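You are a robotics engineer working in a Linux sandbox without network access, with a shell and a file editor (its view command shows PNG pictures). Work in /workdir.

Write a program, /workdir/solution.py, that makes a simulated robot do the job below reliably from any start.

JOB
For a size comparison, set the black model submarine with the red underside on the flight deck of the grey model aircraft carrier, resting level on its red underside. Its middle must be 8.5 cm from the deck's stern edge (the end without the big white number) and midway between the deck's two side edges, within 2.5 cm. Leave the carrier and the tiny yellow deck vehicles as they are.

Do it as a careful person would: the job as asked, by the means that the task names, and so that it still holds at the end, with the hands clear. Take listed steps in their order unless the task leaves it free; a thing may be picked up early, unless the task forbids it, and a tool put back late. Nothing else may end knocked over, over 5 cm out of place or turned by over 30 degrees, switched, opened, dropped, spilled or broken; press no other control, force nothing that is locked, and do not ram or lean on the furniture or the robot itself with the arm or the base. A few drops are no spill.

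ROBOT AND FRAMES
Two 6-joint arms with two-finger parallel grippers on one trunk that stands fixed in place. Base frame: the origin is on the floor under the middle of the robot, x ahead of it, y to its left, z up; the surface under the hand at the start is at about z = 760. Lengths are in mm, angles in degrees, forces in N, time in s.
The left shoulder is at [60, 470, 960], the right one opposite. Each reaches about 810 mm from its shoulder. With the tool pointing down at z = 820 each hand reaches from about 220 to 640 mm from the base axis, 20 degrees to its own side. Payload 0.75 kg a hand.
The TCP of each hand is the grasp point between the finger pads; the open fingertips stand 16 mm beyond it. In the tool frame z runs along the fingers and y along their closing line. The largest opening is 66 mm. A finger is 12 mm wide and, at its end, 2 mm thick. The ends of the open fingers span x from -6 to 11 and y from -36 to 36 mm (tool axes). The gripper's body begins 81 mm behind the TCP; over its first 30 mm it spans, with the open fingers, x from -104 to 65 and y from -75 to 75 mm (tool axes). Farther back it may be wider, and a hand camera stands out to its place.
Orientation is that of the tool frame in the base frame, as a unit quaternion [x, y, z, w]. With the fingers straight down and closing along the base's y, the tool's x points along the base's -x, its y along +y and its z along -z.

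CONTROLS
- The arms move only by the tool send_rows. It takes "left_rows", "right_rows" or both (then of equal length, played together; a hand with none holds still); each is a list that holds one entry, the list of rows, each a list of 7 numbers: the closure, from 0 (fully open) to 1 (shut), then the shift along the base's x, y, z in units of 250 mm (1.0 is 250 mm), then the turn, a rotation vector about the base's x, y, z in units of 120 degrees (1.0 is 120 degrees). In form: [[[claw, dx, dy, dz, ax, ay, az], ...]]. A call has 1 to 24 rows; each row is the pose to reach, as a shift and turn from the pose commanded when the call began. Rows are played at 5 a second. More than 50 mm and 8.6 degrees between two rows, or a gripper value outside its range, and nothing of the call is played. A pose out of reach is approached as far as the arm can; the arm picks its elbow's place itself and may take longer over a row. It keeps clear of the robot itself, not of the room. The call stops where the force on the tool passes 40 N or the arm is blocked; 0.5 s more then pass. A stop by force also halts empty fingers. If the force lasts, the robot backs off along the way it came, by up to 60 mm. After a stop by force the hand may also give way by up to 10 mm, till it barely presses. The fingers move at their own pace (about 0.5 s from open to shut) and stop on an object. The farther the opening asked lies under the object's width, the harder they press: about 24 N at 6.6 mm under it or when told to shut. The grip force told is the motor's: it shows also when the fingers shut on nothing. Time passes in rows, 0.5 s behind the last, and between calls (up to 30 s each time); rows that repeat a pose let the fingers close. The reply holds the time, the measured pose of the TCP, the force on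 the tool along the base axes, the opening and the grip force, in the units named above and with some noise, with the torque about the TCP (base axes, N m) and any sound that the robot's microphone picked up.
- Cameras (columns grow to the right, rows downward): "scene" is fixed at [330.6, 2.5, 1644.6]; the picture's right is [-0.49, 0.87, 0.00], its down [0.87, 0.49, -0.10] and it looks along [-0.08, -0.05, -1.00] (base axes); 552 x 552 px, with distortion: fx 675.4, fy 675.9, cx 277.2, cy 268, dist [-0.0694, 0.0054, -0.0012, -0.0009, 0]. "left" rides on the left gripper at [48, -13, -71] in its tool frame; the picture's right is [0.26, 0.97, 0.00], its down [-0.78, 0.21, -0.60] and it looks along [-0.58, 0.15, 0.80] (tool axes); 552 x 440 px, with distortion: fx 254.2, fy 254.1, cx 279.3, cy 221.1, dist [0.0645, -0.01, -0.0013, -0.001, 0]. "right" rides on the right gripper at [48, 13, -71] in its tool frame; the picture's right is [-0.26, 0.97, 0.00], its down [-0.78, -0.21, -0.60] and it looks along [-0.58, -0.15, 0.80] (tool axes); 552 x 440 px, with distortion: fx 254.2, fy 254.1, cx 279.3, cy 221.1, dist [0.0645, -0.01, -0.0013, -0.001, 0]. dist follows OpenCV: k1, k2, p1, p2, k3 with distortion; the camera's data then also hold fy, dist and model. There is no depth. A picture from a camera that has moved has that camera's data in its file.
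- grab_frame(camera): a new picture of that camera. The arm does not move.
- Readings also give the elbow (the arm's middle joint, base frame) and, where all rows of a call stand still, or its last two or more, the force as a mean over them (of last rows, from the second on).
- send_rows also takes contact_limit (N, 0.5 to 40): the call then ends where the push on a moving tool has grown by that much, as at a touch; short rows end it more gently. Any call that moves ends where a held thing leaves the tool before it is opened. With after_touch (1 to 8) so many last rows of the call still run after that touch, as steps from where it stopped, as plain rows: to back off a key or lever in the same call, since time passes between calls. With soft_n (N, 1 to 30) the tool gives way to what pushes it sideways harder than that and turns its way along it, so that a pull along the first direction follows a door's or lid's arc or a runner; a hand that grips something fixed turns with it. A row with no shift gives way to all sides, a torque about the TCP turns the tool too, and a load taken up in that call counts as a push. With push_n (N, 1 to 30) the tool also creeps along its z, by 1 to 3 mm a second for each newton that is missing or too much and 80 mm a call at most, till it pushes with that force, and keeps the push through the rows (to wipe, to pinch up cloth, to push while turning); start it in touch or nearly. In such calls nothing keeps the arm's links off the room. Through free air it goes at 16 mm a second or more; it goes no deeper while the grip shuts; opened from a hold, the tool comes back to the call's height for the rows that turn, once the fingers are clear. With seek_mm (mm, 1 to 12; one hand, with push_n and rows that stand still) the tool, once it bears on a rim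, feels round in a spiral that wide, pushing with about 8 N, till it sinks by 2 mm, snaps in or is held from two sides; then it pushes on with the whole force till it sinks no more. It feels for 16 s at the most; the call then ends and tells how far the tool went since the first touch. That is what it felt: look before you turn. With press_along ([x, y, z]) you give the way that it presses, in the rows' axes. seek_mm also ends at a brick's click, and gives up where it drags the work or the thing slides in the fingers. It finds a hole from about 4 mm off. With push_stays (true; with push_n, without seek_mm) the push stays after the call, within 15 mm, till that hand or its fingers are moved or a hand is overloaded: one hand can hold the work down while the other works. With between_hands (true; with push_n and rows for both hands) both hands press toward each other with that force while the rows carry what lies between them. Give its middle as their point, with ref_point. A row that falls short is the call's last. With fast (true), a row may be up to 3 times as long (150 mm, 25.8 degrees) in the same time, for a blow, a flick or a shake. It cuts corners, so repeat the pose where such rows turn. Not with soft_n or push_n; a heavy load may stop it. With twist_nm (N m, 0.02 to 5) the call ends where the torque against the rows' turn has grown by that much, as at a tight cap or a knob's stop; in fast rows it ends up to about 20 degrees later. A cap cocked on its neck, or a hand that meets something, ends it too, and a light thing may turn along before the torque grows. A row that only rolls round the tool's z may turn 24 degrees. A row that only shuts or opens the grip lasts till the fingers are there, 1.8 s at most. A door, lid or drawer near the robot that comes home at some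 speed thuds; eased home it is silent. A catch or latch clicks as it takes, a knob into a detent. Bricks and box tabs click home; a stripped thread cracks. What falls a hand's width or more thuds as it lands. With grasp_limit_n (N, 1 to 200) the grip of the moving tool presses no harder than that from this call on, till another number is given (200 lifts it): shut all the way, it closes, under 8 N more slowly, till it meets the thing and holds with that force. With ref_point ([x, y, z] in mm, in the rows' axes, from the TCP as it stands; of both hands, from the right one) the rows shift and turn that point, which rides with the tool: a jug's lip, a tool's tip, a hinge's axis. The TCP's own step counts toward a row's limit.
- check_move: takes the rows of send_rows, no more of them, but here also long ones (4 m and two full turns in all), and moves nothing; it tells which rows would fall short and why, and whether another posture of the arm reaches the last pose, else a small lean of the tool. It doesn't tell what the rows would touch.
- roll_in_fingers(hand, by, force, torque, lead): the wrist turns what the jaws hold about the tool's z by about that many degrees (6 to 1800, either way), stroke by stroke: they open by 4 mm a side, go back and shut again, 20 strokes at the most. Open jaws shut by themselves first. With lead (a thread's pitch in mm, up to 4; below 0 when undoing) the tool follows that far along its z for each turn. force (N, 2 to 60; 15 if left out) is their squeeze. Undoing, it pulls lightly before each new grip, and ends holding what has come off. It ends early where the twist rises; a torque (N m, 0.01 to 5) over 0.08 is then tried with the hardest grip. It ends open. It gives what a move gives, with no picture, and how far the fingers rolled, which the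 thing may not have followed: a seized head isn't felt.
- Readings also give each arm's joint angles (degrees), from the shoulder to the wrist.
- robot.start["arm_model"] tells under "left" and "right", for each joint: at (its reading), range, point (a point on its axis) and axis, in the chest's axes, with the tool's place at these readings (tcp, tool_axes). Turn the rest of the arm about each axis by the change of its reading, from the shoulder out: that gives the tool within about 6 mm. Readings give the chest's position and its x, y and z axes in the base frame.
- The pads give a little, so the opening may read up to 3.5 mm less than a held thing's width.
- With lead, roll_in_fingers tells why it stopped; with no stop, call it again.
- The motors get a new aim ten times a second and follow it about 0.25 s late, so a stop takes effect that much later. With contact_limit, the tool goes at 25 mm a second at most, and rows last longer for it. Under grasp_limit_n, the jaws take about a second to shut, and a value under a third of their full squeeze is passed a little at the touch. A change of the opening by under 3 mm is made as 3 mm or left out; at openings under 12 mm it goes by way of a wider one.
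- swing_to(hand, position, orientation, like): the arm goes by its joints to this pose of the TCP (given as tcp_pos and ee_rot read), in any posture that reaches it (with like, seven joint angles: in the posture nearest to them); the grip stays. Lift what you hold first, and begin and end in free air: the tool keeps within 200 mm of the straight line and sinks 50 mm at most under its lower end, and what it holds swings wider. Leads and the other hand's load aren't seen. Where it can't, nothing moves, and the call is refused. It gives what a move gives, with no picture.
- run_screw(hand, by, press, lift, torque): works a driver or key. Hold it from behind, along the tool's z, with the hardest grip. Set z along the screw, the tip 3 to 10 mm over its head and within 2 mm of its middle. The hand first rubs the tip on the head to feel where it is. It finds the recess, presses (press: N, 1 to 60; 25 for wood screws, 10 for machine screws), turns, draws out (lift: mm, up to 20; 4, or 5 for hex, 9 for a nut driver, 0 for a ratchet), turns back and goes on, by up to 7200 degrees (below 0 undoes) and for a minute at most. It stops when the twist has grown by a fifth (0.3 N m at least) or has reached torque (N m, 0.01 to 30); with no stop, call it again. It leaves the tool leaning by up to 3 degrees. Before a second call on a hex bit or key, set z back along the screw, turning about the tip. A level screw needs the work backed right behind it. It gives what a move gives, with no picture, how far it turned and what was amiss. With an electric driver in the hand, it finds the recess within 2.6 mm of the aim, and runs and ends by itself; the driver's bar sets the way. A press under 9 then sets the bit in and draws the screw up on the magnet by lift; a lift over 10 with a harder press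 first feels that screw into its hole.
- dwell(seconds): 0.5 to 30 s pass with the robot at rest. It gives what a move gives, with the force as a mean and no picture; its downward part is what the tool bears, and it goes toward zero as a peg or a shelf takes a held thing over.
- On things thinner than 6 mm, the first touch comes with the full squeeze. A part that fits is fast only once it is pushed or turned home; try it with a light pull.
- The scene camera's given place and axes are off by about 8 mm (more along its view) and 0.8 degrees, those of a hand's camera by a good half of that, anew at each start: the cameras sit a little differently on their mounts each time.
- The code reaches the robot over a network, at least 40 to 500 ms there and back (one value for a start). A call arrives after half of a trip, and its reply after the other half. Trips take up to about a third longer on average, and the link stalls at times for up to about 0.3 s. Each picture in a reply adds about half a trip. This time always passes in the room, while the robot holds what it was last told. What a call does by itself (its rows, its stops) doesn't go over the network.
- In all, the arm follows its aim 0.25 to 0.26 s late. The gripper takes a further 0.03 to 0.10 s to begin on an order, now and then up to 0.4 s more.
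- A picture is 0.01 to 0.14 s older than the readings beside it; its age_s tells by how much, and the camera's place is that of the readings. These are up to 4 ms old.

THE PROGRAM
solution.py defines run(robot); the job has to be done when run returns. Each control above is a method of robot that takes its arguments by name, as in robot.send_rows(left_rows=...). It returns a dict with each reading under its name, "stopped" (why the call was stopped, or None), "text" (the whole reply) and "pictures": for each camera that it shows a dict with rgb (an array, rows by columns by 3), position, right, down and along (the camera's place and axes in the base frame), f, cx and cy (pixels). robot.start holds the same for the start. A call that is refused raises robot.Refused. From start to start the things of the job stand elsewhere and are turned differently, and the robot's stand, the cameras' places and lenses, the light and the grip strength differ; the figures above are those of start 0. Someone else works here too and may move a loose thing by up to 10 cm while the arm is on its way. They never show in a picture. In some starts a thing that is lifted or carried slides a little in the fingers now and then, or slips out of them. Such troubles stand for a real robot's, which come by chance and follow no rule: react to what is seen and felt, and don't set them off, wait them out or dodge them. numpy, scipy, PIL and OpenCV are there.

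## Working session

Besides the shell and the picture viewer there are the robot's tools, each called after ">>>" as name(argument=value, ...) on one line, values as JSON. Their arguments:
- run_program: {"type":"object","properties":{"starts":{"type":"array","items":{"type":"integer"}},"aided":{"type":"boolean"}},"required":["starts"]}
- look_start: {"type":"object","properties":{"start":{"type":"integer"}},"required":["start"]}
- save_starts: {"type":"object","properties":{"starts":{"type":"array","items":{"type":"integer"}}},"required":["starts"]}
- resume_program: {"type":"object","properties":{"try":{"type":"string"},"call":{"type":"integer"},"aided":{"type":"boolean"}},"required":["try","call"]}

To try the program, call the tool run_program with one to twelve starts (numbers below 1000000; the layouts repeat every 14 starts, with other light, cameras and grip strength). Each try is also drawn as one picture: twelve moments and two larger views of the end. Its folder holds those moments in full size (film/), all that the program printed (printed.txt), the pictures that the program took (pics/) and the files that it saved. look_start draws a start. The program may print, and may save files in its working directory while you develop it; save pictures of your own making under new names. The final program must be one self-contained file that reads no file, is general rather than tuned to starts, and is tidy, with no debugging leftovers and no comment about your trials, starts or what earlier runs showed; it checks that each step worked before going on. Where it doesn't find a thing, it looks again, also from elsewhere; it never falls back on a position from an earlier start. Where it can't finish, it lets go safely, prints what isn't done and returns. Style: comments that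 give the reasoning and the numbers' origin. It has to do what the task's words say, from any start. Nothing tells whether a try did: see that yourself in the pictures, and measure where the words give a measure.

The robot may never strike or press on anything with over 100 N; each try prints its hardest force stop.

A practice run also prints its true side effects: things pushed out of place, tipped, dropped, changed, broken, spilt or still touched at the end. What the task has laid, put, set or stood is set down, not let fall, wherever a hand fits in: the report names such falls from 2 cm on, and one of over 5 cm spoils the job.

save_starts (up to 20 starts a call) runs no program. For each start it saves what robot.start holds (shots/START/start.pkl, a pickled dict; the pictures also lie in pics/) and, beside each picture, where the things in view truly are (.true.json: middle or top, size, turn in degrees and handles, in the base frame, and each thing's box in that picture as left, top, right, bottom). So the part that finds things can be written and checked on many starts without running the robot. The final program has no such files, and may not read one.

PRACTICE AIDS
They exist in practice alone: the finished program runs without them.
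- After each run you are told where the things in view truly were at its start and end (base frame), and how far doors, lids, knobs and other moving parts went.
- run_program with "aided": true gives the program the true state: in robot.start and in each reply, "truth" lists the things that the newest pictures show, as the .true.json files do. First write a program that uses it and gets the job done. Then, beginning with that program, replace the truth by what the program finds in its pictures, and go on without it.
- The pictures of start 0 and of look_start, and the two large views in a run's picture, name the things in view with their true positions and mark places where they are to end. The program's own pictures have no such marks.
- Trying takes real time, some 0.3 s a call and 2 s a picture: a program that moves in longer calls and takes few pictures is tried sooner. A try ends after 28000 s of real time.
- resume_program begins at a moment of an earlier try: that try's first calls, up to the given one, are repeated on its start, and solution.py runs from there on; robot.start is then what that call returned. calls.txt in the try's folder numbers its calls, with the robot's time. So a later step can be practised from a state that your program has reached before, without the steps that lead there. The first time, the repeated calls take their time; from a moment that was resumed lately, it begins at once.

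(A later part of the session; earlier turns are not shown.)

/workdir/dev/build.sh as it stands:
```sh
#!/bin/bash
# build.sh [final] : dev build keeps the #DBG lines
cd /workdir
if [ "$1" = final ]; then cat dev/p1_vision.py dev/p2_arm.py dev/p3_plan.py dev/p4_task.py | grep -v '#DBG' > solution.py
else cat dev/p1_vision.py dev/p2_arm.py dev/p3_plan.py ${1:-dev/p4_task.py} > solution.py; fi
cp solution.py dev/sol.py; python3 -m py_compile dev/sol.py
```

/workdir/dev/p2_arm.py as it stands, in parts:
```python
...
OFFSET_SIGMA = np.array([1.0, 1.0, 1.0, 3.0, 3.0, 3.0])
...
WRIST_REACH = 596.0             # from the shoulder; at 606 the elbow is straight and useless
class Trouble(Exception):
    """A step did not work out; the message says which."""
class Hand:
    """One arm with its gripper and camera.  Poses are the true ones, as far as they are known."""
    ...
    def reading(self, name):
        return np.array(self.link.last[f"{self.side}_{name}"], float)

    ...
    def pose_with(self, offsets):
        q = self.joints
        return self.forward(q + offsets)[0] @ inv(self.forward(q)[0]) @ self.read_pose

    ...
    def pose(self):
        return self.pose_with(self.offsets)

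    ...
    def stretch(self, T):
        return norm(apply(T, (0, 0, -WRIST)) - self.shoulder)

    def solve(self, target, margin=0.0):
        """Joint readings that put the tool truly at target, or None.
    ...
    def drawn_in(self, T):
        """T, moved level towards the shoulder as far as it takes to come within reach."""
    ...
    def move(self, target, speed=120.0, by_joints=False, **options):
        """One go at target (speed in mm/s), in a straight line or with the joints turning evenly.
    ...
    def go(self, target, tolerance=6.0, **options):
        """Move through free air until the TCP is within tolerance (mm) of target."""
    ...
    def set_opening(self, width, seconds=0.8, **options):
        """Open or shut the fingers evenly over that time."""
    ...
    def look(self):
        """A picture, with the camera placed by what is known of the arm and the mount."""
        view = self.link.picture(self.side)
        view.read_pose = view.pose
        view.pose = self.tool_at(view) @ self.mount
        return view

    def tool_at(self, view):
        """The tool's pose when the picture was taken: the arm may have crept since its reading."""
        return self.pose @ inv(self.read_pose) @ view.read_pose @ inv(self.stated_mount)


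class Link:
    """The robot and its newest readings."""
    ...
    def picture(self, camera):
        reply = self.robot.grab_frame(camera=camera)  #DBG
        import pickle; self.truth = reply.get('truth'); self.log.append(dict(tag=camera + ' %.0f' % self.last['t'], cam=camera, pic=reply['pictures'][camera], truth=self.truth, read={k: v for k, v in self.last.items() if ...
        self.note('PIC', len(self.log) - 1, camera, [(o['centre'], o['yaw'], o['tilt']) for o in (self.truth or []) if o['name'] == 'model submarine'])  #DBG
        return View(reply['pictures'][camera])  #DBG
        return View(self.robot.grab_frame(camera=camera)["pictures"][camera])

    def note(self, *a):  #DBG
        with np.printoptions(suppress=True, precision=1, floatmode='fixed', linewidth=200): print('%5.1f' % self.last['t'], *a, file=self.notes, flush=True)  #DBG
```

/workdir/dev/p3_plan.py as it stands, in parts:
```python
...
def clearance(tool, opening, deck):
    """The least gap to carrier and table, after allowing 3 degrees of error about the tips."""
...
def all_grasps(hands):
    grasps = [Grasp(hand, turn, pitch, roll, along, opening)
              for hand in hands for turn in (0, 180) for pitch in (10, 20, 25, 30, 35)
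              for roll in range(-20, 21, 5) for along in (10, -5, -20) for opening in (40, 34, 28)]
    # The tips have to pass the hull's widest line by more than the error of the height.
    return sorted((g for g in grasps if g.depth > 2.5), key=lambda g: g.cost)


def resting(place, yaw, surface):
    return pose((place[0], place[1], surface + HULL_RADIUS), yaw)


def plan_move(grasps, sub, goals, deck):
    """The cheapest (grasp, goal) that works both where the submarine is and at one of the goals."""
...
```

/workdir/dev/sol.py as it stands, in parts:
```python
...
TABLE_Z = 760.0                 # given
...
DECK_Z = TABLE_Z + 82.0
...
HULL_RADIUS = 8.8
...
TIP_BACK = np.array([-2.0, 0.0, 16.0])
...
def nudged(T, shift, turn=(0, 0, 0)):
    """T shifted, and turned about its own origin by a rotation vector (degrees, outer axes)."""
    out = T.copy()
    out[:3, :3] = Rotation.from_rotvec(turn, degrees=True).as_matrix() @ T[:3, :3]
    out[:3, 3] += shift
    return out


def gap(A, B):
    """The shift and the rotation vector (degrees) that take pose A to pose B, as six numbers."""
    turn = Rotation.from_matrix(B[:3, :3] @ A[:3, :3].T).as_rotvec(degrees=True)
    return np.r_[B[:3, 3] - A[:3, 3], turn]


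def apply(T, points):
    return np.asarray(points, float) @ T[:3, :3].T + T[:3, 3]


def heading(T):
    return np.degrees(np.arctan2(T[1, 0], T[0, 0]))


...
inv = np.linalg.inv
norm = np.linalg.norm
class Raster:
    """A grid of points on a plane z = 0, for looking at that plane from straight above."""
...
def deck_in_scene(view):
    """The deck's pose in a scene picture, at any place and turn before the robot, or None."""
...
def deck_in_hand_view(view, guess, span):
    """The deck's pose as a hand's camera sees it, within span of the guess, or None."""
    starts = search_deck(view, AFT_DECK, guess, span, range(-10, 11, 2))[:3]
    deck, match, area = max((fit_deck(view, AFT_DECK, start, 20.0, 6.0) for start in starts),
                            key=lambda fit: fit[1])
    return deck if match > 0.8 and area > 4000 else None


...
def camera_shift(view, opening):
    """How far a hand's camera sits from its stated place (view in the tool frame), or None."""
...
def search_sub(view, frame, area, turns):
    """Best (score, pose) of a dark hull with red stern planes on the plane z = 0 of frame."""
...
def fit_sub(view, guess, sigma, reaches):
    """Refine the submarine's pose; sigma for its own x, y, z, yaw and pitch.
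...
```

```bash
cd /workdir; cat dev/p2_arm.py; cat dev/p3_plan.py
```

```text
# ---------------------------------------------------------------------------------------------
# The arm
# ---------------------------------------------------------------------------------------------
FULL_OPENING = 66.0
JOINTS = [0, 1, 3, 4, 5, 6]     # the third of the seven readings belongs to no joint
# Friction: after a reversal a joint stands still until its command has moved on by twice this
# (degrees; command minus reading).  At the shoulder that makes some 25 mm of height.
PLAY = np.array([0.18, 1.1, 0.5, 0.1, 0.15, 0.1])
# Likely errors of the joint readings (degrees): most of the stated 2 to 6 arise in the wrist.
OFFSET_SIGMA = np.array([1.0, 1.0, 1.0, 3.0, 3.0, 3.0])
WRIST = 200.0                   # from the TCP back to the wrist's centre
WRIST_REACH = 596.0             # from the shoulder; at 606 the elbow is straight and useless


class Trouble(Exception):
    """A step did not work out; the message says which."""


class Hand:
    """One arm with its gripper and camera.  Poses are the true ones, as far as they are known."""

    def __init__(self, link, side):
        self.link, self.side = link, side
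        start = link.robot.start
        model = start["arm_model"][side]
        chest = pose(start["chest position"])
        chest[:3, :3] = np.array(start["chest axes"]).T
        self.home = np.array(model["at"])[JOINTS]
        self.limits = np.array(model["range"])[JOINTS].T
        self.pivots = apply(chest, np.array(model["point"])[JOINTS])
        self.axes = unit(np.array(model["axis"])[JOINTS] @ chest[:3, :3].T)
        tool = pose(model["tcp"])
        tool[:3, :3] = Rotation.from_matrix(np.array(model["tool_axes"]).T).as_matrix()
        self.home_pose = chest @ tool
        self.shoulder = self.pivots[1]
        self.mount = inv(self.read_pose) @ View(start["pictures"][side]).pose
        self.stated_mount = self.mount
        self.offsets = np.zeros(6)      # true joint angles minus their readings
        self.slack = np.zeros(6)        # where each joint stands in its play, -1 to 1
        self.closure = 0.0
        self.surveyed = False

    def reading(self, name):
        return np.array(self.link.last[f"{self.side}_{name}"], float)

    @property
    def read_pose(self):
        T = pose(self.reading("tcp_pos"))
        T[:3, :3] = Rotation.from_quat(self.reading("ee_rot")).as_matrix()
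        return T

    @property
    def joints(self):
        return self.reading("joint angles")[JOINTS]

    @property
    def opening(self):
        return float(self.reading("grip_width"))

    def pose_with(self, offsets):
        q = self.joints
        return self.forward(q + offsets)[0] @ inv(self.forward(q)[0]) @ self.read_pose

    @property
    def pose(self):
        return self.pose_with(self.offsets)

    def forward(self, q):
        """The tool's pose at joint angles q, and its Jacobian (mm and degrees per degree)."""
        turns = Rotation.from_rotvec(self.axes * (q - self.home)[:, None], degrees=True)
        T, axes, pivots = np.eye(4), [], []
        for turn, axis, pivot in zip(turns.as_matrix(), self.axes, self.pivots):
            axes.append(T[:3, :3] @ axis)
            pivots.append(apply(T, pivot))
            joint = np.eye(4)
            joint[:3, :3], joint[:3, 3] = turn, pivot - turn @ pivot
            T = T @ joint
        T = T @ self.home_pose
        return T, np.c_[np.radians(np.cross(axes, T[:3, 3] - pivots)), axes].T

    def stretch(self, T):
        return norm(apply(T, (0, 0, -WRIST)) - self.shoulder)

    def solve(self, target, margin=0.0):
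        """Joint readings that put the tool truly at target, or None.

        The elbow is up and the wrist bent down, as at the start, so that no move between two
        solutions passes the straight wrist, where the forearm would have to spin.
        """
        if self.stretch(target) > WRIST_REACH + 7:
            return None
        way = apply(target, (0, 0, -WRIST)) - self.shoulder
        home_way = apply(self.home_pose, (0, 0, -WRIST)) - self.shoulder
        bearing = np.degrees(np.arctan2(way[1], way[0]) - np.arctan2(home_way[1], home_way[0]))
        q = np.array([self.home[0] + bearing * self.axes[0, 2], 35.0, 70.0, 0.0, 60.0, 0.0])
        last_turn = inv(self.forward(q)[0]) @ target
        q[5] = -heading(last_turn)
        for _ in range(40):
            T, J = self.forward(q)
            miss = gap(T, target)
            if abs(miss).max() < 0.01:
                break
            step = np.linalg.solve(J.T @ J + 1e-4 * np.eye(6), J.T @ miss)
            q += step * min(1.0, 20 / abs(step).max())
        else:
            return None
        if q[4] < 0:
            q += (0, 0, 0, 180, -2 * q[4], 180)
        q = (q - self.offsets + 180) % 360 - 180
        within = (q > self.limits[0] + margin).all() and (q < self.limits[1] - margin).all()
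        return q if within and q[2] > 15 and q[4] > 3 * margin and abs(q[3]) < 110 else None

    def drawn_in(self, T):
        """T, moved level towards the shoulder as far as it takes to come within reach."""
        way = unit((self.shoulder - apply(T, (0, 0, -WRIST))) * (1, 1, 0))
        for _ in range(40):
            if self.stretch(T) < WRIST_REACH:
                break
            T = nudged(T, 2 * way)
        return T

    def send(self, steps, **options):
        """Play shifts and turns (mm, degrees) from the commanded pose; returns why it stopped."""
        rows = [[self.closure, *(step[:3] / 250), *(step[3:] / 120)] for step in steps]
        self.link.last = self.link.robot.send_rows(
            **{f"{self.side}_rows": [np.array(rows).tolist()]}, **options)
        return self.link.last["stopped"]

    def move(self, target, speed=120.0, by_joints=False, **options):
        """One go at target (speed in mm/s), in a straight line or with the joints turning evenly.

        The command leads by the play that each joint has to cross, so that small moves and
        reversals arrive too.  Returns why the move was stopped, or None.
        """
        q0, q1 = self.joints, self.solve(target)
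        if q1 is None:
            raise Trouble(f"the {self.side} hand cannot reach {target[:3, 3].round()}")
        q1 = q1 + self.solve_bias()
        way = np.sign(q1 - q0) * (abs(q1 - q0) > 0.08)
        # Four fifths only: falling short is made good by the next go, overshooting is not.
        lead = PLAY * abs(way) * (np.where(abs(q1 - q0) > 1, 1.0, 0.8) * way - self.slack)
        lead *= lead * way > 0
        begin = self.forward(q0 + self.offsets)[0]
        whole = gap(begin, self.forward(q1 + lead + self.offsets)[0])
        # Rows last 0.2 s and may differ by 50 mm and 8.6 degrees.
        count = int(np.ceil(max(norm(whole[:3]) / (0.2 * speed), norm(whole[3:]) / 6, 1)))
        if by_joints:
            count = max(count, int(np.ceil(abs(q1 - q0).max() / 3)))
            path = [self.forward(q0 + (q1 + lead - q0) * k / count + self.offsets)[0]
                    for k in range(count + 1)]
        else:
            path = [nudged(begin, *np.split(whole * k / count, 2)) for k in range(count + 1)]
        path += path[-1:] * 2           # time to settle
        stopped = None
        while len(path) > 1 and not stopped:
            stopped = self.send([gap(path[0], T) for T in path[1:21]], **options)
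            path = path[20:]
        moved = self.joints - q0
        self.slack = np.where(abs(moved) > 0.4, np.sign(moved),
                              np.clip(self.slack + (q1 + lead - q0 - moved) / PLAY, -1, 1))
        return stopped

    def solve_bias(self):
        """The readings' rounding and the model's error here, so that moves are purely relative."""
        T, J = self.forward(self.joints)
        return np.linalg.solve(J.T @ J + 0.01 * np.eye(6), J.T @ gap(self.read_pose, T))

    def go(self, target, tolerance=6.0, **options):
        """Move through free air until the TCP is within tolerance (mm) of target."""
        for _ in range(4):
            stopped = self.move(target, **options)
            self.link.note('   go', self.side, target[:3, 3].round(), 'miss', gap(self.pose, target).round(1), stopped, self.reading('contact_force'), self.joints)  #DBG
            if stopped:
                raise Trouble(f"the {self.side} hand was stopped: {stopped}")
            if norm(gap(self.pose, target)[:3]) < tolerance:
                return
            options["by_joints"] = False
        if norm(gap(self.pose, target)[:3]) > tolerance + 10:
            raise Trouble(f"the {self.side} hand does not get to {target[:3, 3].round()}")

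    def set_opening(self, width, seconds=0.8, **options):
        """Open or shut the fingers evenly over that time."""
        begin = 1 - self.opening / FULL_OPENING
        self.closure = float(np.clip(1 - width / FULL_OPENING, 0, 1))
        closures = np.linspace(begin, self.closure, max(round(seconds / 0.2), 1) + 1)[1:]
        rows = [[float(np.clip(c, 0, 1)), 0, 0, 0, 0, 0, 0] for c in [*closures, self.closure]]
        self.link.last = self.link.robot.send_rows(**{f"{self.side}_rows": [rows]}, **options)
        self.link.note('   opening', width, self.opening, self.reading('gripper_force'), self.link.last['stopped'])  #DBG

    def look(self):
        """A picture, with the camera placed by what is known of the arm and the mount."""
        view = self.link.picture(self.side)
        view.read_pose = view.pose
        view.pose = self.tool_at(view) @ self.mount
        return view

    def tool_at(self, view):
        """The tool's pose when the picture was taken: the arm may have crept since its reading."""
        return self.pose @ inv(self.read_pose) @ view.read_pose @ inv(self.stated_mount)


class Link:
    """The robot and its newest readings."""

    def __init__(self, robot):
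        self.robot, self.last = robot, robot.start
        self.log = []; self.notes = open('notes.txt', 'w'); self.truth = robot.start.get('truth')  #DBG

    def picture(self, camera):
        reply = self.robot.grab_frame(camera=camera)  #DBG
        import pickle; self.truth = reply.get('truth'); self.log.append(dict(tag=camera + ' %.0f' % self.last['t'], cam=camera, pic=reply['pictures'][camera], truth=self.truth, read={k: v for k, v in self.last.items() if k not in ('pictures', 'text', 'arm_model')})); pickle.dump(self.log, open('log.pkl', 'wb'))  #DBG
        self.note('PIC', len(self.log) - 1, camera, [(o['centre'], o['yaw'], o['tilt']) for o in (self.truth or []) if o['name'] == 'model submarine'])  #DBG
        return View(reply['pictures'][camera])  #DBG
        return View(self.robot.grab_frame(camera=camera)["pictures"][camera])

    def note(self, *a):  #DBG
        with np.printoptions(suppress=True, precision=1, floatmode='fixed', linewidth=200): print('%5.1f' % self.last['t'], *a, file=self.notes, flush=True)  #DBG


# ---------------------------------------------------------------------------------------------
# Choosing a grasp
# ---------------------------------------------------------------------------------------------
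# What the gripper has to keep off, as boxes in the deck frame.
OBSTACLES = np.array([
    ((-114, -119, -90), (522, 93, BOARD_Z - DECK_Z)),       # display board, plus 1.5 mm
    ((-88, -58, -90), (35, 55, 0)),                         # hull and deck: aft,
    ((35, -86, -90), (330, 90, 0)),                         # amidships,
    ((330, -62, -90), (478, 25, 0)),                        # bow
    ((-8, -58, 0), (8, -43, 12)),                           # gun mount on the starboard edge
    ((305, -82, 0), (330, -62, 45)),                        # radar mast
    ((160, -10, 0), (275, 25, 22)),                         # the yellow vehicles
    ISLAND], float)
TIP_GAP = 1.0       # the lowest fingertip corner is aimed this far above the table


def gripper_points(opening):
    """Points on the gripper's skin (tool frame), from side views of it."""
    def block(near, far, rows):
        # Each end is (x0, x1, y0, y1, z); both sides of the tool are filled.
        layers = np.linspace(near, far, rows)
        return [(x, side * y, z) for x0, x1, y0, y1, z in layers for side in (1, -1)
                for x in np.linspace(x0, x1, 3) for y in np.linspace(y0, y1, 3)]

    w = opening / 2
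    return np.array(block((-2, 8, w, w + 2, 16), (-28, 24, w, w + 28, -56), 19)     # fingers
                    + block((-33, 18, 0, 77, -80), (-33, 18, 0, 77, -108), 3)       # their rail
                    + block((35, 63, 0, 24, -70), (35, 63, 0, 24, -95), 2)          # camera
                    + block((-104, -62, 0, 23, -95), (-118, -62, 0, 23, -135), 3)   # bracket
                    + block((-38, 38, 0, 38, -125), (-38, 38, 0, 38, -235), 4))     # wrist


def clearance(tool, opening, deck):
    """The least gap to carrier and table, after allowing 3 degrees of error about the tips."""
    local = gripper_points(opening)
    points = apply(inv(deck) @ tool, local)[:, None]
    outside = np.maximum(OBSTACLES[:, 0] - points, points - OBSTACLES[:, 1])
    distance = (norm(np.maximum(outside, 0), axis=-1) + np.minimum(outside.max(-1), 0)).min(1)
    distance = np.minimum(distance, points[:, 0, 2] + DECK_Z - TABLE_Z)
    return (distance - 0.05 * (16 - local[:, 2])).min()


class Grasp:
    """The fingers close across the hull, the hand leaning along it by pitch and across by roll.

    The camera looks 36 degrees off the fingers, so with a pitch near that it looks straight down
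    on hull and deck; leaning also brings the wrist up to 115 mm nearer to the shoulder, without
    which a far carrier is out of reach.  `turn` says which end of the hull the camera is over
    and `along` where the hull is taken: astern of the sail, which begins 27 mm before the middle.
    """

    def __init__(self, hand, turn, pitch, roll, along, opening):
        self.hand, self.opening, self.turn = hand, opening, turn
        self.lean = pose(roll=roll) @ pose(yaw=turn, pitch=pitch) @ pose(roll=180)
        tips = [TIP_BACK + (0, side * opening / 2, 0) + (0, max(side, 0) * 2 + min(side, 0) * 2, 0)
                for side in (1, -1)]
        # Slide the hand down the plane midway between its fingers, which holds the hull's axis,
        # till the lower tip is just above the table.
        down = pose(roll=roll)[:3, :3] @ (0, 0, -1)
        tip_middle = apply(self.lean, TIP_BACK)
        drop = tip_middle[2] - apply(self.lean, tips)[:, 2].min()
        self.depth = (HULL_RADIUS - TIP_GAP - drop) / -down[2]      # of the tips, past the axis
        self.in_sub = nudged(self.lean, (along, 0, 0) + self.depth * down
                             - (tip_middle @ down) * down)
        self.cost = (abs(roll) + 0.4 * abs(pitch - 30) + 0.3 * abs(along + 5)
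                     + 0.7 * (40 - opening))
        self.text = f"{hand.side} turn {turn} pitch {pitch} roll {roll} along {along} open {opening} depth {self.depth:.1f}"  #DBG

    def works_at(self, sub, deck):
        """Whether the hand can come down on the hull there, and go up again, touching nothing."""
        tool = sub @ self.in_sub
        above = self.hand.drawn_in(nudged(tool, (0, 0, 100)))
        return (self.hand.stretch(tool) < WRIST_REACH
                and all(clearance(nudged(tool, (0, 0, z)), self.opening, deck) > 0
                        for z in (0, 15, 40))
                and all(self.hand.solve(T, margin=3.0) is not None for T in (tool, above)))


def all_grasps(hands):
    grasps = [Grasp(hand, turn, pitch, roll, along, opening)
              for hand in hands for turn in (0, 180) for pitch in (10, 20, 25, 30, 35)
              for roll in range(-20, 21, 5) for along in (10, -5, -20) for opening in (40, 34, 28)]
    # The tips have to pass the hull's widest line by more than the error of the height.
    return sorted((g for g in grasps if g.depth > 2.5), key=lambda g: g.cost)


def resting(place, yaw, surface):
    return pose((place[0], place[1], surface + HULL_RADIUS), yaw)


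def plan_move(grasps, sub, goals, deck):
    """The cheapest (grasp, goal) that works both where the submarine is and at one of the goals."""
    for grasp in grasps:
        reached = [goal for goal in goals if grasp.hand.stretch(goal @ grasp.in_sub) < WRIST_REACH]
        if reached and grasp.works_at(sub, deck):
            for goal in reached:
                if grasp.works_at(goal, deck):
                    return grasp, goal
    return None
```

```bash
cd /workdir; cat dev/t4.py; cat dev/lib0.py; cat dev/e2.py; cat dev/showlog.py; cat dev/cam.py; ls runs/004_start8 runs/004_start8/film; cat shots/0/pics/*.true.json | head -c 2500
```

```text
import sys,time,pickle;sys.path.insert(0,'/workdir/dev')
from sol import *
from cam import truth
import os;os.chdir('/tmp')
class R:pass
for s in range(14):
    r=R();r.start=pickle.load(open(f'/workdir/shots/{s}/start.pkl','rb'));T=truth(s);link=Link(r);hands=[Hand(link,h) for h in('left','right')]
    deck=pose(T['aft flight deck']['top'],T['aft flight deck']['yaw']+180);sub=resting(T['model submarine']['centre'],T['model submarine']['yaw']+180,760)
    t=time.time();G=all_grasps(hands);goal=resting(deck[:3,3],heading(deck),DECK_Z);p=plan_move(G,sub,[goal],deck)
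    print(s,(inv(deck)@sub)[:2,3].round(),p and (p[0].text,p[0].hand.solve(sub@p[0].in_sub).round(),p[0].hand.solve(goal@p[0].in_sub).round()),round(time.time()-t,1))
import numpy as np, pickle, cv2
from scipy.spatial.transform import Rotation as Rot
def tool(yaw,pitch,roll):
    R0=np.diag([1.,-1,-1])
    return Rot.from_euler('ZXY',[yaw,roll,-pitch],degrees=True).as_matrix()@R0
class H:
    def __init__(s,robot):
        s.r=robot; s.last=robot.start; s.log=[]; s.moves=[]; s.claw={'left':0.,'right':0.}
        s.cmd={h:s.pose(h) for h in s.claw}; s.truth=robot.start.get('truth')
    def pose(s,h): return np.array(s.last[h+'_tcp_pos']),Rot.from_quat(s.last[h+'_ee_rot']).as_matrix()
    def rd(s): return {k:v for k,v in s.last.items() if k not in('pictures','text','arm_model')}
    def move(s,h,p,R,step=30,astep=6,hold=2,**kw):
        p0,R0=s.cmd[h]; d=np.array(p)-p0; w=Rot.from_matrix(R@R0.T).as_rotvec(degrees=True)
        n=int(max(1,np.ceil(np.linalg.norm(d)/step),np.ceil(np.linalg.norm(w)/astep)))
        m=int(np.ceil(n/(24-hold))); k=int(np.ceil(n/m))
        for _ in range(m):
            rows=[[s.claw[h],*(d/m*min(i,k)/k/250),*(w/m*min(i,k)/k/120)] for i in range(1,k+1+hold)]
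            s.last=s.r.send_rows(**{h+'_rows':[rows]},**kw)
            if s.last['stopped']: print('stopped',s.last['stopped']); break
        p1,R1=s.pose(h); s.cmd[h]=(np.array(p,float),R)
        s.moves.append(dict(hand=h,cmd=s.cmd[h],read=s.rd()))
        print(h,'to',np.round(p),'err',(p1-p).round(1),Rot.from_matrix(R1@R.T).as_rotvec(degrees=True).round(1),'F',s.last[h+'_contact_force'],'q',s.last[h+'_joint angles'],'t',s.last['t'])
    def grip(s,h,c,**kw):
        s.claw[h]=c; s.last=s.r.send_rows(**{h+'_rows':[[[c,0,0,0,0,0,0]]*4]},**kw); print('grip',s.last[h+'_grip_width'],s.last[h+'_gripper_force'])
    def snap(s,cam,tag):
        r=s.r.grab_frame(camera=cam); s.truth=r.get('truth')
        s.log.append(dict(tag=tag,cam=cam,pic=r['pictures'][cam],read=s.rd(),truth=r.get('truth'),cmd=dict(s.cmd)))
        s.save(); return r
    def save(s):
        pickle.dump(s.log,open('log.pkl','wb'));pickle.dump(dict(moves=s.moves,start=s.r.start),open('moves.pkl','wb'))
def thing(t,n):
    t=t['things'] if isinstance(t,dict) else t
    return next((o for o in t if o['name']==n),None)
def run(robot):
    h=H(robot); T=robot.start['truth']
    sub=thing(T,'model submarine'); deck=thing(T,'aft flight deck')
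    for hand,sg in (('right',-1),('left',1)):
        h.move(hand,[300,sg*560,1080],tool(180,0,0))
    h.snap('scene','park')
    yaw=deck['yaw']+180; g=np.array(deck['top']); D=Rot.from_euler('z',yaw,degrees=True).as_matrix()
    fl=0 if deck['yaw']<100 else 180
    for k,(off,dy,a,b) in enumerate([((-20,-20,150),0,35,10),((-10,-10,110),0,35,10),((0,0,70),0,35,10),((0,0,45),0,35,10),((-10,0,90),0,35,10),((-30,-30,110),-15,25,10),((-30,-20,110),15,30,0),((-20,-20,100),0,40,20),((-20,-20,100),0,30,0)]):
        h.move('left',g+D@off,tool(yaw+dy+fl,a,b if not fl else b-10));h.snap('left',f'd{k}')
        if k==2:
            for c in (0.35,0.7,1.0):
                h.grip('left',c);h.snap('left',f'c{c}')
            h.grip('left',0)
    c=np.array(sub['centre']);R=tool(yaw+fl,35,0)
    h.move('left',g+D@[-20,-20,160],R)
    h.move('left',c+[0,0,220],R);h.snap('left','s220')
    for z in (140,90,60,40):
        sub=thing(h.truth,'model submarine') or sub; c=np.array(sub['centre'])
        h.move('left',c+[0,0,z],R);h.snap('left',f's{z}')
    h.move('left',c+[0,0,200],R)
    h.save()
import sys,pickle,cv2;sys.path.insert(0,'/workdir/dev')
from mont import mont
L=pickle.load(open(sys.argv[1],'rb'));ims=[]
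sel=sys.argv[3:] 
for i,e in enumerate(L):
    if sel and str(i) not in sel: continue
    im=e['pic']['rgb'].copy();cv2.putText(im,f"{i} {e['tag']}",(5,20),0,0.6,(0,255,0),2);ims.append(im)
mont(ims,int(sys.argv[2]),'/workdir/dev/t.png')
import numpy as np,cv2,pickle,json
from scipy.spatial.transform import Rotation as Rot
class Cam:
    def __init__(s,p):
        s.rgb=p['rgb'];s.c=np.array(p['position'],float)
        M=np.array([p['right'],p['down'],p['along']],float).T
        u,_,vt=np.linalg.svd(M);s.R=u@vt
        s.f=np.array([p['f'],p.get('fy',p['f'])]);s.pp=np.array([p['cx'],p['cy']]);s.d=np.array(p.get('dist',np.zeros(5)))
    def proj(s,P,c=None,R=None):
        q=(P-(s.c if c is None else c))@(s.R if R is None else R)
        x=q[...,0]/q[...,2];y=q[...,1]/q[...,2];r2=x*x+y*y;k1,k2,p1,p2,k3=s.d
        g=1+r2*(k1+r2*(k2+r2*k3))
        return np.stack([x*g+2*p1*x*y+p2*(r2+2*x*x),y*g+p1*(r2+2*y*y)+2*p2*x*y],-1)*s.f+s.pp
def truth(s):
    d={}
    for c in ['scene','left','right']:
        for o in json.load(open(f'/workdir/shots/{s}/pics/000_{c}.true.json'))['things']: d[o['name']]=o
    return d
def grid(u0,u1,v0,v1,res):
    U,V=np.meshgrid(np.arange(u0,u1,res),np.arange(v1,v0,-res)); return np.stack([U,V,0*U],-1)
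def deckpose(o):
    return np.array(o['top']),Rot.from_euler('z',o['yaw']+180,degrees=True).as_matrix()
def sample(im,px): return cv2.remap(im,px[...,0].astype(np.float32),px[...,1].astype(np.float32),cv2.INTER_CUBIC)
runs/004_start8:
calls.txt
film
film.png
log.pkl
moves.pkl
pics
printed.txt
solution.py

runs/004_start8/film:
00_0s.png
01_5s.png
02_7s.png
03_7s.png
04_13s.png
05_19s.png
06_26s.png
07_32s.png
08_38s.png
09_38s.png
10_45s.png
11_45s.png
{"time_s": 0.0, "things": [{"name": "model submarine", "centre": [299.0, -15.0, 777.0], "size": [150.0, 24.0, 34.0], "yaw": 90.0, "tilt": 0, "foot_top_z": [760.0, 794.0], "box": [112, -5, 226, 34]}, {"name": "aft flight deck", "top": [462.0, -15.0, 842.0], "size": [170.0, 60.0], "yaw": 90.0}, {"name": "tiny crash crane", "centre": [477.0, -188.0, 852.0], "size": [17.0, 13.0, 21.0], "yaw": 90.0, "tilt": 0, "foot_top_z": [842.0, 862.0]}, {"name": "model aircraft carrier", "centre": [464.0, -204.0, 856.0], "size": [563.0, 175.0, 144.0], "yaw": 90.0, "tilt": 0, "foot_top_z": [784.0, 928.0], "box": [-6, 80, 218, 227]}, {"name": "tiny tow tractor", "centre": [461.0, -238.0, 847.0], "size": [6.0, 6.0, 10.0], "yaw": 90.0, "tilt": 0, "foot_top_z": [842.0, 852.0]}, {"name": "tiny tow tractor", "centre": [478.0, -244.0, 847.0], "size": [6.0, 5.0, 10.0], "yaw": 90.0, "tilt": 0, "foot_top_z": [842.0, 852.0]}, {"name": "plain light sprue rod", "centre": [571.0, 59.0, 764.0], "size": [31.0, 3.0, 3.0], "yaw": 90.0, "tilt": 0, "foot_top_z": [763.0, 765.0], "box": [194, 227, 214, 232]}, {"name": "sprue stub", "centre": [480.0, -252.0, 844.0], "size": [7.0, 6.0, 3.0], "yaw": 90.0, "tilt": 1, "foot_top_z": [842.0, 845.0]}, {"name": "tiny fire truck", "centre": [474.0, -272.0, 849.0], "size": [8.0, 7.0, 13.0], "yaw": 90.0, "tilt": 0, "foot_top_z":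 [842.0, 855.0]}, {"name": "sprue stub", "centre": [472.0, -282.0, 848.0], "size": [6.0, 7.0, 12.0], "yaw": 90.0, "tilt": 0, "foot_top_z": [842.0, 854.0]}, {"name": "thick dark runner with an end pin", "centre": [569.0, 12.0, 765.0], "size": [55.0, 11.0, 4.0], "yaw": 90.0, "tilt": 0, "foot_top_z": [763.0, 767.0], "box": [172, 223, 191, 230]}, {"name": "light runner with three pins", "centre": [582.0, 45.0, 765.0], "size": [47.0, 8.0, 4.0], "yaw": 90.0, "tilt": 0, "foot_top_z": [763.0, 767.0], "box": [179, 230, 209, 236]}, {"name": "short dark pinned offcut", "centre": [563.0, -25.0, 764.0], "size": [15.0, 5.0, 2.0], "yaw": 90.0, "tilt": 0, "foot_top_z": [763.0, 765.0]}, {"name": "dark T-shaped runner", "centre": [579.0, -5.0, 765.0], "size": [50.0, 10.0, 4.0], "yaw": 90.0, "tilt": 0, "foot_top_z": [763.0, 767.0], "box": [170, 227, 179, 231]}, {"name": "very thin light sprue rod", "centre": [586.0, 6.0, 764.0], "size": [20.0, 3.0, 2.0], "yaw": 90.0, "tilt": 0, "foot_top_z": [763.0, 765.0]}, {"name": "long light runner with a short branch", "centre": [592.0, 20.0, 765.0], "size": [94.0, 16.0, 4.0], "yaw": 90.0, "tilt": 0, "foot_top_z": 
```

View /workdir/start0/pics/000_scene.png

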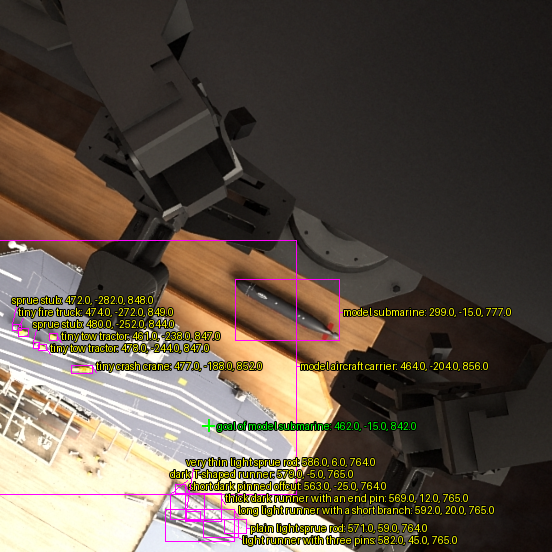

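```bash
cd /workdir; python3 - <<'E'
import re
s=open('dev/p3_plan.py').read()
s=s.replace('''        tips = [TIP_BACK + (0, side * opening / 2, 0) + (0, max(side, 0) * 2 + min(side, 0) * 2, 0)
                for side in (1, -1)]
        # Slide the hand down the plane midway between its fingers, which holds the hull's axis,
        # till the lower tip is just above the table.
        down = pose(roll=roll)[:3, :3] @ (0, 0, -1)
        tip_middle = apply(self.lean, TIP_BACK)
        drop = tip_middle[2] - apply(self.lean, tips)[:, 2].min()
        self.depth = (HULL_RADIUS - TIP_GAP - drop) / -down[2]      # of the tips, past the axis
        self.in_sub = nudged(self.lean, (along, 0, 0) + self.depth * down
                             - (tip_middle @ down) * down)
''','''        # The hand comes down the plane midway between its fingers, which holds the hull's axis,
        # till the lower tip (2 mm thick) is just above the table.
        self.up = pose(roll=roll)[:3, 2]
        tips = apply(self.lean, [TIP_BACK + (0, side * (opening / 2 + 2), 0) for side in (1, -1)])
        drop = tips[:, 2].mean() - tips[:, 2].min()
        self.depth = (HULL_RADIUS - TIP_GAP - drop) / self.up[2]    # of the tips, past the axis
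        self.in_sub = nudged(self.lean, (along, 0, 0) - (self.depth + tips[0] @ self.up) * self.up)
''')
s=s.replace('''    def works_at(self, sub, deck):
        """Whether the hand can come down on the hull there, and go up again, touching nothing."""
        tool = sub @ self.in_sub
        above = self.hand.drawn_in(nudged(tool, (0, 0, 100)))
        return (self.hand.stretch(tool) < WRIST_REACH
                and all(clearance(nudged(tool, (0, 0, z)), self.opening, deck) > 0
                        for z in (0, 15, 40))
                and all(self.hand.solve(T, margin=3.0) is not None for T in (tool, above)))
''','''    def over(self, sub, height):
        """The tool's pose on the way down to the hull, that much above its last."""
        return self.hand.drawn_in(sub @ nudged(self.in_sub, self.up * height / self.up[2]))

    def works_at(self, sub, deck):
        """Whether the hand can come down on the hull there, and go up again, touching nothing."""
        top = TRAVEL_Z - sub[2, 3]
        return (self.hand.stretch(sub @ self.in_sub) < WRIST_REACH
                and all(clearance(self.over(sub, height), self.opening, deck) > 0
                        for height in np.arange(0, top, 20))
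                and all(self.hand.solve(self.over(sub, height), margin=3.0) is not None
                        for height in (0, top)))
''')
s=s.replace('''TIP_GAP = 1.0 ''','''TRAVEL_Z = DECK_Z + 125.0       # the tips pass the island's masts by 20 mm and more
TIP_GAP = 1.0 ''')
open('dev/p3_plan.py','w').write(s)
E
cat > dev/p4_task.py <<'E'


# ---------------------------------------------------------------------------------------------
# The job
# ---------------------------------------------------------------------------------------------
PARKING = [(300, 560, 1080), (120, 250, 1100)]      # for the left hand; the right one mirrors it
TABLE_AREA = Raster(120, 760, -620, 620, 2.0)
NEAR_AREA = Raster(-210, 210, -160, 160, 1.5)       # round a submarine moved by up to 100 mm


def level(T):
    return pose(T[:3, 3], heading(T))


class Job:
    def __init__(self, robot):
        self.link = Link(robot)
        self.hands = [Hand(self.link, side) for side in ("left", "right")]
        self.grasps = all_grasps(self.hands)
        self.deck = self.sub = None
        self.note = self.link.note  #DBG

    def rise(self, hand):
        here = hand.pose
        if here[2, 3] < TRAVEL_Z - 10:
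            hand.go(hand.drawn_in(nudged(here, (0, 0, TRAVEL_Z - here[2, 3]))))

    def park(self, hand, spot=PARKING[0]):
        self.rise(hand)
        place = np.multiply(spot, (1, np.sign(hand.shoulder[1]), 1))
        hand.go(pose(place, yaw=180, roll=180), tolerance=25, speed=200, by_joints=True)

    def overview(self):
        for hand in self.hands[::-1]:
            self.park(hand)
        view = self.link.picture("scene")
        self.deck = deck_in_scene(view)
        score, self.sub = search_sub(view, pose((0, 0, TABLE_Z + HULL_RADIUS)), TABLE_AREA, range(0, 360, 4))
        self.note('scene deck', self.deck[:3, 3], heading(self.deck), 'sub', score, self.sub[:3, 3], heading(self.sub))  #DBG

    def survey(self, grasp, goal):
        hand = grasp.hand
        hand.set_opening(40)
        hand.go(grasp.over(goal, TRAVEL_Z - goal[2, 3]), by_joints=True)
        view = hand.look()
        view.pose = hand.stated_mount
        shift = camera_shift(view, hand.opening)
        self.note('camera shift', shift)  #DBG
        if shift is None:
            raise Trouble("the fingertips are not seen")
        hand.mount = nudged(hand.stated_mount, shift)
        view.pose = hand.tool_at(view) @ hand.mount
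        seen = deck_in_hand_view(view, self.deck, 120)
        if seen is None:
            raise Trouble("the deck is not seen")
        in_tool = inv(hand.pose) @ seen

        def residuals(offsets):
            miss = gap(self.deck, hand.pose_with(offsets) @ in_tool)
            return np.r_[miss / (10, 10, 1.5, 0.7, 0.7, 0.7), offsets / OFFSET_SIGMA]

        hand.offsets = least_squares(residuals, hand.offsets).x
        deck = level(hand.pose @ in_tool)
        self.note('offsets', hand.offsets, 'deck before', gap(self.deck, seen), 'after', gap(self.deck, hand.pose @ in_tool))  #DBG
        self.sub = deck @ inv(self.deck) @ self.sub
        self.deck = deck

    def spot_sub(self, hand, guess):
        view = hand.look()
        score, rough = search_sub(view, guess, NEAR_AREA, range(0, 360, 4))
        sub, quality = fit_sub(view, rough, (5, 5, 4, 3, 1.5), (8, 5, 3, 2, 2))
        self.note('spot', score, quality, sub[:3, 3], heading(sub), 'moved', gap(guess, sub), 'in tool', (inv(hand.pose) @ sub)[:3, 3])  #DBG
        if score < 0.25 or quality < 0.5:
            raise Trouble("the submarine is not seen")
        return level(sub)

    def pick(self, grasp):
        hand = grasp.hand
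        hand.set_opening(grasp.opening)
        for height in (TRAVEL_Z - self.sub[2, 3], 110, 55, 28):
            hand.go(grasp.over(self.sub, height), speed=80)
            sub = self.spot_sub(hand, self.sub)
            if norm(gap(self.sub, sub)[:2]) > 20 and height < 100:
                self.sub = sub
                hand.go(grasp.over(self.sub, 110))
                return False
            self.sub = sub
        stopped = hand.move(grasp.over(self.sub, 0), speed=25, contact_limit=6)
        self.note('down', stopped, gap(hand.pose, grasp.over(self.sub, 0)), hand.reading('contact_force'))  #DBG
        self.sub = self.spot_sub(hand, self.sub)
        self.note('bottom', gap(hand.pose, grasp.over(self.sub, 0)))  #DBG
        hand.set_opening(14, 1.6)
        hand.set_opening(0, 0.4)
        self.held = inv(hand.pose) @ self.sub
        self.check_held(hand)
        return True

    def check_held(self, hand):
        view = hand.look()
        tool = hand.tool_at(view)
        sub, quality = fit_sub(view, tool @ self.held, (5, 3, 3, 3, 3), (10, 6, 3, 2, 2))
        self.note('held', quality, hand.opening, gap(tool @ self.held, sub), sub[:3, 3], heading(sub))  #DBG
        self.held = inv(tool) @ sub
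        if hand.opening < 10:
            raise Trouble("dropped")
        return view

    def carry(self, grasp, goal):
        hand = grasp.hand
        hand.go(grasp.over(self.sub, 30), speed=50)
        self.check_held(hand)
        top = goal[2, 3] + 35
        lifted = grasp.over(self.sub, top - self.sub[2, 3])
        hand.go(lifted, speed=60)
        self.check_held(hand)
        above = grasp.over(goal, 35)
        side = nudged(above, self.deck[:3, 1] * (self.deck[:3, 1] @ (lifted - above)[:3, 3]))
        hand.go(side, speed=60)
        view = self.check_held(hand)
        seen = deck_in_hand_view(view, self.deck, 120)
        self.note('deck from side', seen is not None and gap(self.deck, seen))  #DBG
        for height in (45, 20):
            hand.go(grasp.over(goal, height), speed=60)
            view = self.check_held(hand)
            seen = deck_in_hand_view(view, self.deck, 30)
            self.note('deck from', height, seen is not None and gap(self.deck, seen))  #DBG
            if seen is not None:
                self.deck = level(seen)
                goal = resting(self.deck[:3, 3], heading(self.deck), self.deck[2, 3])
        target = grasp.over(goal, 0)
        target[2, 3] += goal[2, 3] - 1 - (target @ self.held)[2, 3]
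        stopped = hand.move(target, speed=20, contact_limit=5)
        self.note('set', stopped, gap(hand.pose, target), hand.reading('contact_force'))  #DBG
        self.check_held(hand)
        hand.set_opening(grasp.opening, 1.6)
        self.sub = self.spot_sub(hand, goal)
        hand.go(grasp.over(level(hand.pose @ inv(grasp.in_sub)), 70), speed=50)
        self.sub = self.spot_sub(hand, goal)
        self.note('result', (inv(self.deck) @ self.sub)[:3, 3])  #DBG


def run(robot):
    job = Job(robot)
    try:
        job.overview()
        goal = resting(job.deck[:3, 3], heading(job.deck), DECK_Z)
        grasp, goal = plan_move(job.grasps, job.sub, [goal], job.deck)
        job.note(grasp.text)  #DBG
        job.survey(grasp, goal)
        for _ in range(3):
            goal = resting(job.deck[:3, 3], heading(job.deck), job.deck[2, 3])
            grasp, goal = plan_move([g for g in job.grasps if g.hand is grasp.hand], job.sub, [goal], job.deck)
            job.note(grasp.text)  #DBG
            if job.pick(grasp):
                break
        job.carry(grasp, goal)
        job.park(grasp.hand)
    except Trouble as trouble:
        print(trouble)
    job.link.picture("scene")
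E
dev/build.sh; python3 dev/t4.py
```

```text
0 [   0. -163.] ('left turn 0 pitch 30 roll 0 along -5 open 40 depth 7.8', array([ 58.,  39.,  96.,  39.,  25., 115.]), array([ 43.,  49.,  57.,  26.,  55., 122.])) 0.2
1 [ 115. -157.] ('left turn 0 pitch 20 roll 5 along -5 open 40 depth 5.9', array([  51.,   24.,  121.,  -24.,   17., -153.]), array([ 18.,  -2., 137.,  12.,  25., 142.])) 0.4
2 [ 147. -171.] ('left turn 0 pitch 35 roll 10 along -20 open 40 depth 4.0', array([ 59.,  65.,  44.,  17.,  38., 136.]), array([ 37.,  60.,  37.,  27.,  57., 114.])) 0.3
3 [ -14. -166.] ('left turn 0 pitch 30 roll 0 along -5 open 40 depth 7.8', array([ 48.,  36., 102.,  47.,  27.,  98.]), array([ 36.,  50.,  54.,  28.,  60., 115.])) 0.2
4 [  86. -189.] ('left turn 0 pitch 20 roll 0 along -5 open 40 depth 7.8', array([  54.,   21.,  127.,  -15.,   13., -157.]), array([ 14.,  -0., 136.,  21.,  29., 132.])) 0.3
5 [   0. -175.] ('left turn 0 pitch 35 roll 10 along -20 open 40 depth 4.0', array([50., 41., 93., 50., 20., 93.]), array([ 37.,  60.,  37.,  27.,  57., 114.])) 0.3
6 [  94. -141.] ('left turn 0 pitch 20 roll 10 along -5 open 28 depth 5.1', array([ 61.,  61.,  47.,   2.,  50., 149.]), array([ 45.,  59.,  35.,   8.,  65., 131.])) 0.8
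7 [ 123. -174.] ('left turn 0 pitch 30 roll 0 along -5 open 40 depth 7.8', array([ 58.,  52.,  69.,  26.,  37., 130.]), array([ 36.,  50.,  54.,  28.,  60., 115.])) 0.3
8 [ 124. -171.] ('left turn 0 pitch 25 roll 5 along -5 open 40 depth 5.9', array([  55.,   19.,  133.,  -67.,    9., -106.]), array([  9., -10., 149.,  31.,  21., 115.])) 1.3
9 [   6. -160.] ('left turn 0 pitch 30 roll 0 along -5 open 40 depth 7.8', array([ 58.,  39.,  94.,  38.,  26., 116.]), array([ 43.,  49.,  57.,  26.,  55., 122.])) 0.3
10 [ 161. -162.] ('left turn 0 pitch 25 roll 5 along -5 open 40 depth 5.9', array([ 64.,  46.,  77.,  12.,  32., 144.]), array([ 37.,  34.,  83.,  23.,  46., 113.])) 0.3
11 [  67. -176.] ('left turn 0 pitch 30 roll 0 along -5 open 40 depth 7.8', array([ 55.,  44.,  85.,  34.,  30., 118.]), array([ 36.,  50.,  54.,  28.,  60., 115.])) 0.3
12 [ 118. -198.] ('left turn 0 pitch 30 roll 0 along -5 open 40 depth 7.8', array([ 60.,  49.,  75.,  27.,  33., 131.]), array([ 36.,  50.,  54.,  28.,  60., 115.])) 0.3
13 [ -24. -142.] ('left turn 0 pitch 30 roll 15 along -5 open 34 depth 3.0', array([ 54.,  38.,  97.,  29.,  14., 113.]), array([ 43.,  49.,  57.,  18.,  44., 120.])) 0.8
```

>>> run_program(starts=[3], aided=true)

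```text
start 3: the program ran to its end; ended at 68 s after 27 calls; force stops 0; side effects: none; picture: runs/006_start3/film.png
truly, at the start (base frame, mm): model submarine middle [346.0, 49.0, 777.0], turned 90.0 degrees; aft flight deck top [512.0, 35.0, 842.0], turned 90.0 degrees; model aircraft carrier middle [514.0, -154.0, 856.0], turned 90.0 degrees; tiny crash crane middle [527.0, -138.0, 852.0], turned 90.0 degrees; tiny tow tractor middle [511.0, -188.0, 847.0], turned 90.0 degrees; tiny tow tractor middle [528.0, -194.0, 847.0], turned 90.0 degrees; tiny fire truck middle [524.0, -222.0, 849.0], turned 90.0 degrees; sprue stub middle [522.0, -231.0, 848.0], turned 90.0 degrees; wooden display base middle [500.0, -169.0, 775.0], turned 90.0 degrees; ship nameplate middle [584.0, -156.0, 786.0], turned 90.0 degrees; tiny wide-winged bomber middle [603.0, -170.0, 788.0], turned 90.0 degrees; dark runner with a middle pin middle [613.0, -145.0, 765.0], turned 90.0 degrees; tiny swept-wing attack jet middle [606.0, -228.0, 786.0], turned 89.0 degrees; tiny mid-size delta jet middle [605.0, -259.0, 786.0], turned 90.0 degrees; aircraft sprue middle [626.0, -206.0, 778.0], turned 90.0 degrees; sanding stick middle [619.0, -202.0, 761.0], turned 90.0 degrees
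truly, at the end (base frame, mm): model submarine middle [344.0, 49.0, 777.0], turned 90.0 degrees; aft flight deck top [512.0, 35.0, 842.0], turned 90.0 degrees; model aircraft carrier middle [514.0, -154.0, 856.0], turned 90.0 degrees; tiny crash crane middle [527.0, -138.0, 852.0], turned 90.0 degrees; wooden display base middle [500.0, -169.0, 775.0], turned 90.0 degrees; thick dark runner with an end pin middle [619.0, 63.0, 765.0], turned 90.0 degrees; plain light sprue rod middle [621.0, 110.0, 764.0], turned 90.0 degrees; dark T-shaped runner middle [629.0, 45.0, 765.0], turned 90.0 degrees; light runner with three pins middle [632.0, 95.0, 765.0], turned 90.0 degrees; long light runner with a short branch middle [642.0, 70.0, 765.0], turned 90.0 degrees; tiny tow tractor middle [511.0, -188.0, 847.0], turned 90.0 degrees; short light pinned offcut middle [650.0, 50.0, 764.0], turned 90.0 degrees; long light runner with a long branch middle [653.0, 64.0, 765.0], turned 90.0 degrees; thin dark sprue rod middle [653.0, 86.0, 764.0], turned 93.0 degrees; thin dark sprue rod middle [658.0, 65.0, 764.0], turned 90.0 degrees; stubby thick light offcut middle [660.0, 88.0, 765.0], turned 90.0 degrees
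truly, parts that move: dial turns from 0 (shut) to 355 (open) degrees: 0 at the start, 0 to 0 on the way, 0 at the end; booklet cover turns from 0 (shut) to 180 (open) degrees: -0 at the start, -0 to -0 on the way, -0 at the end
dropped
```

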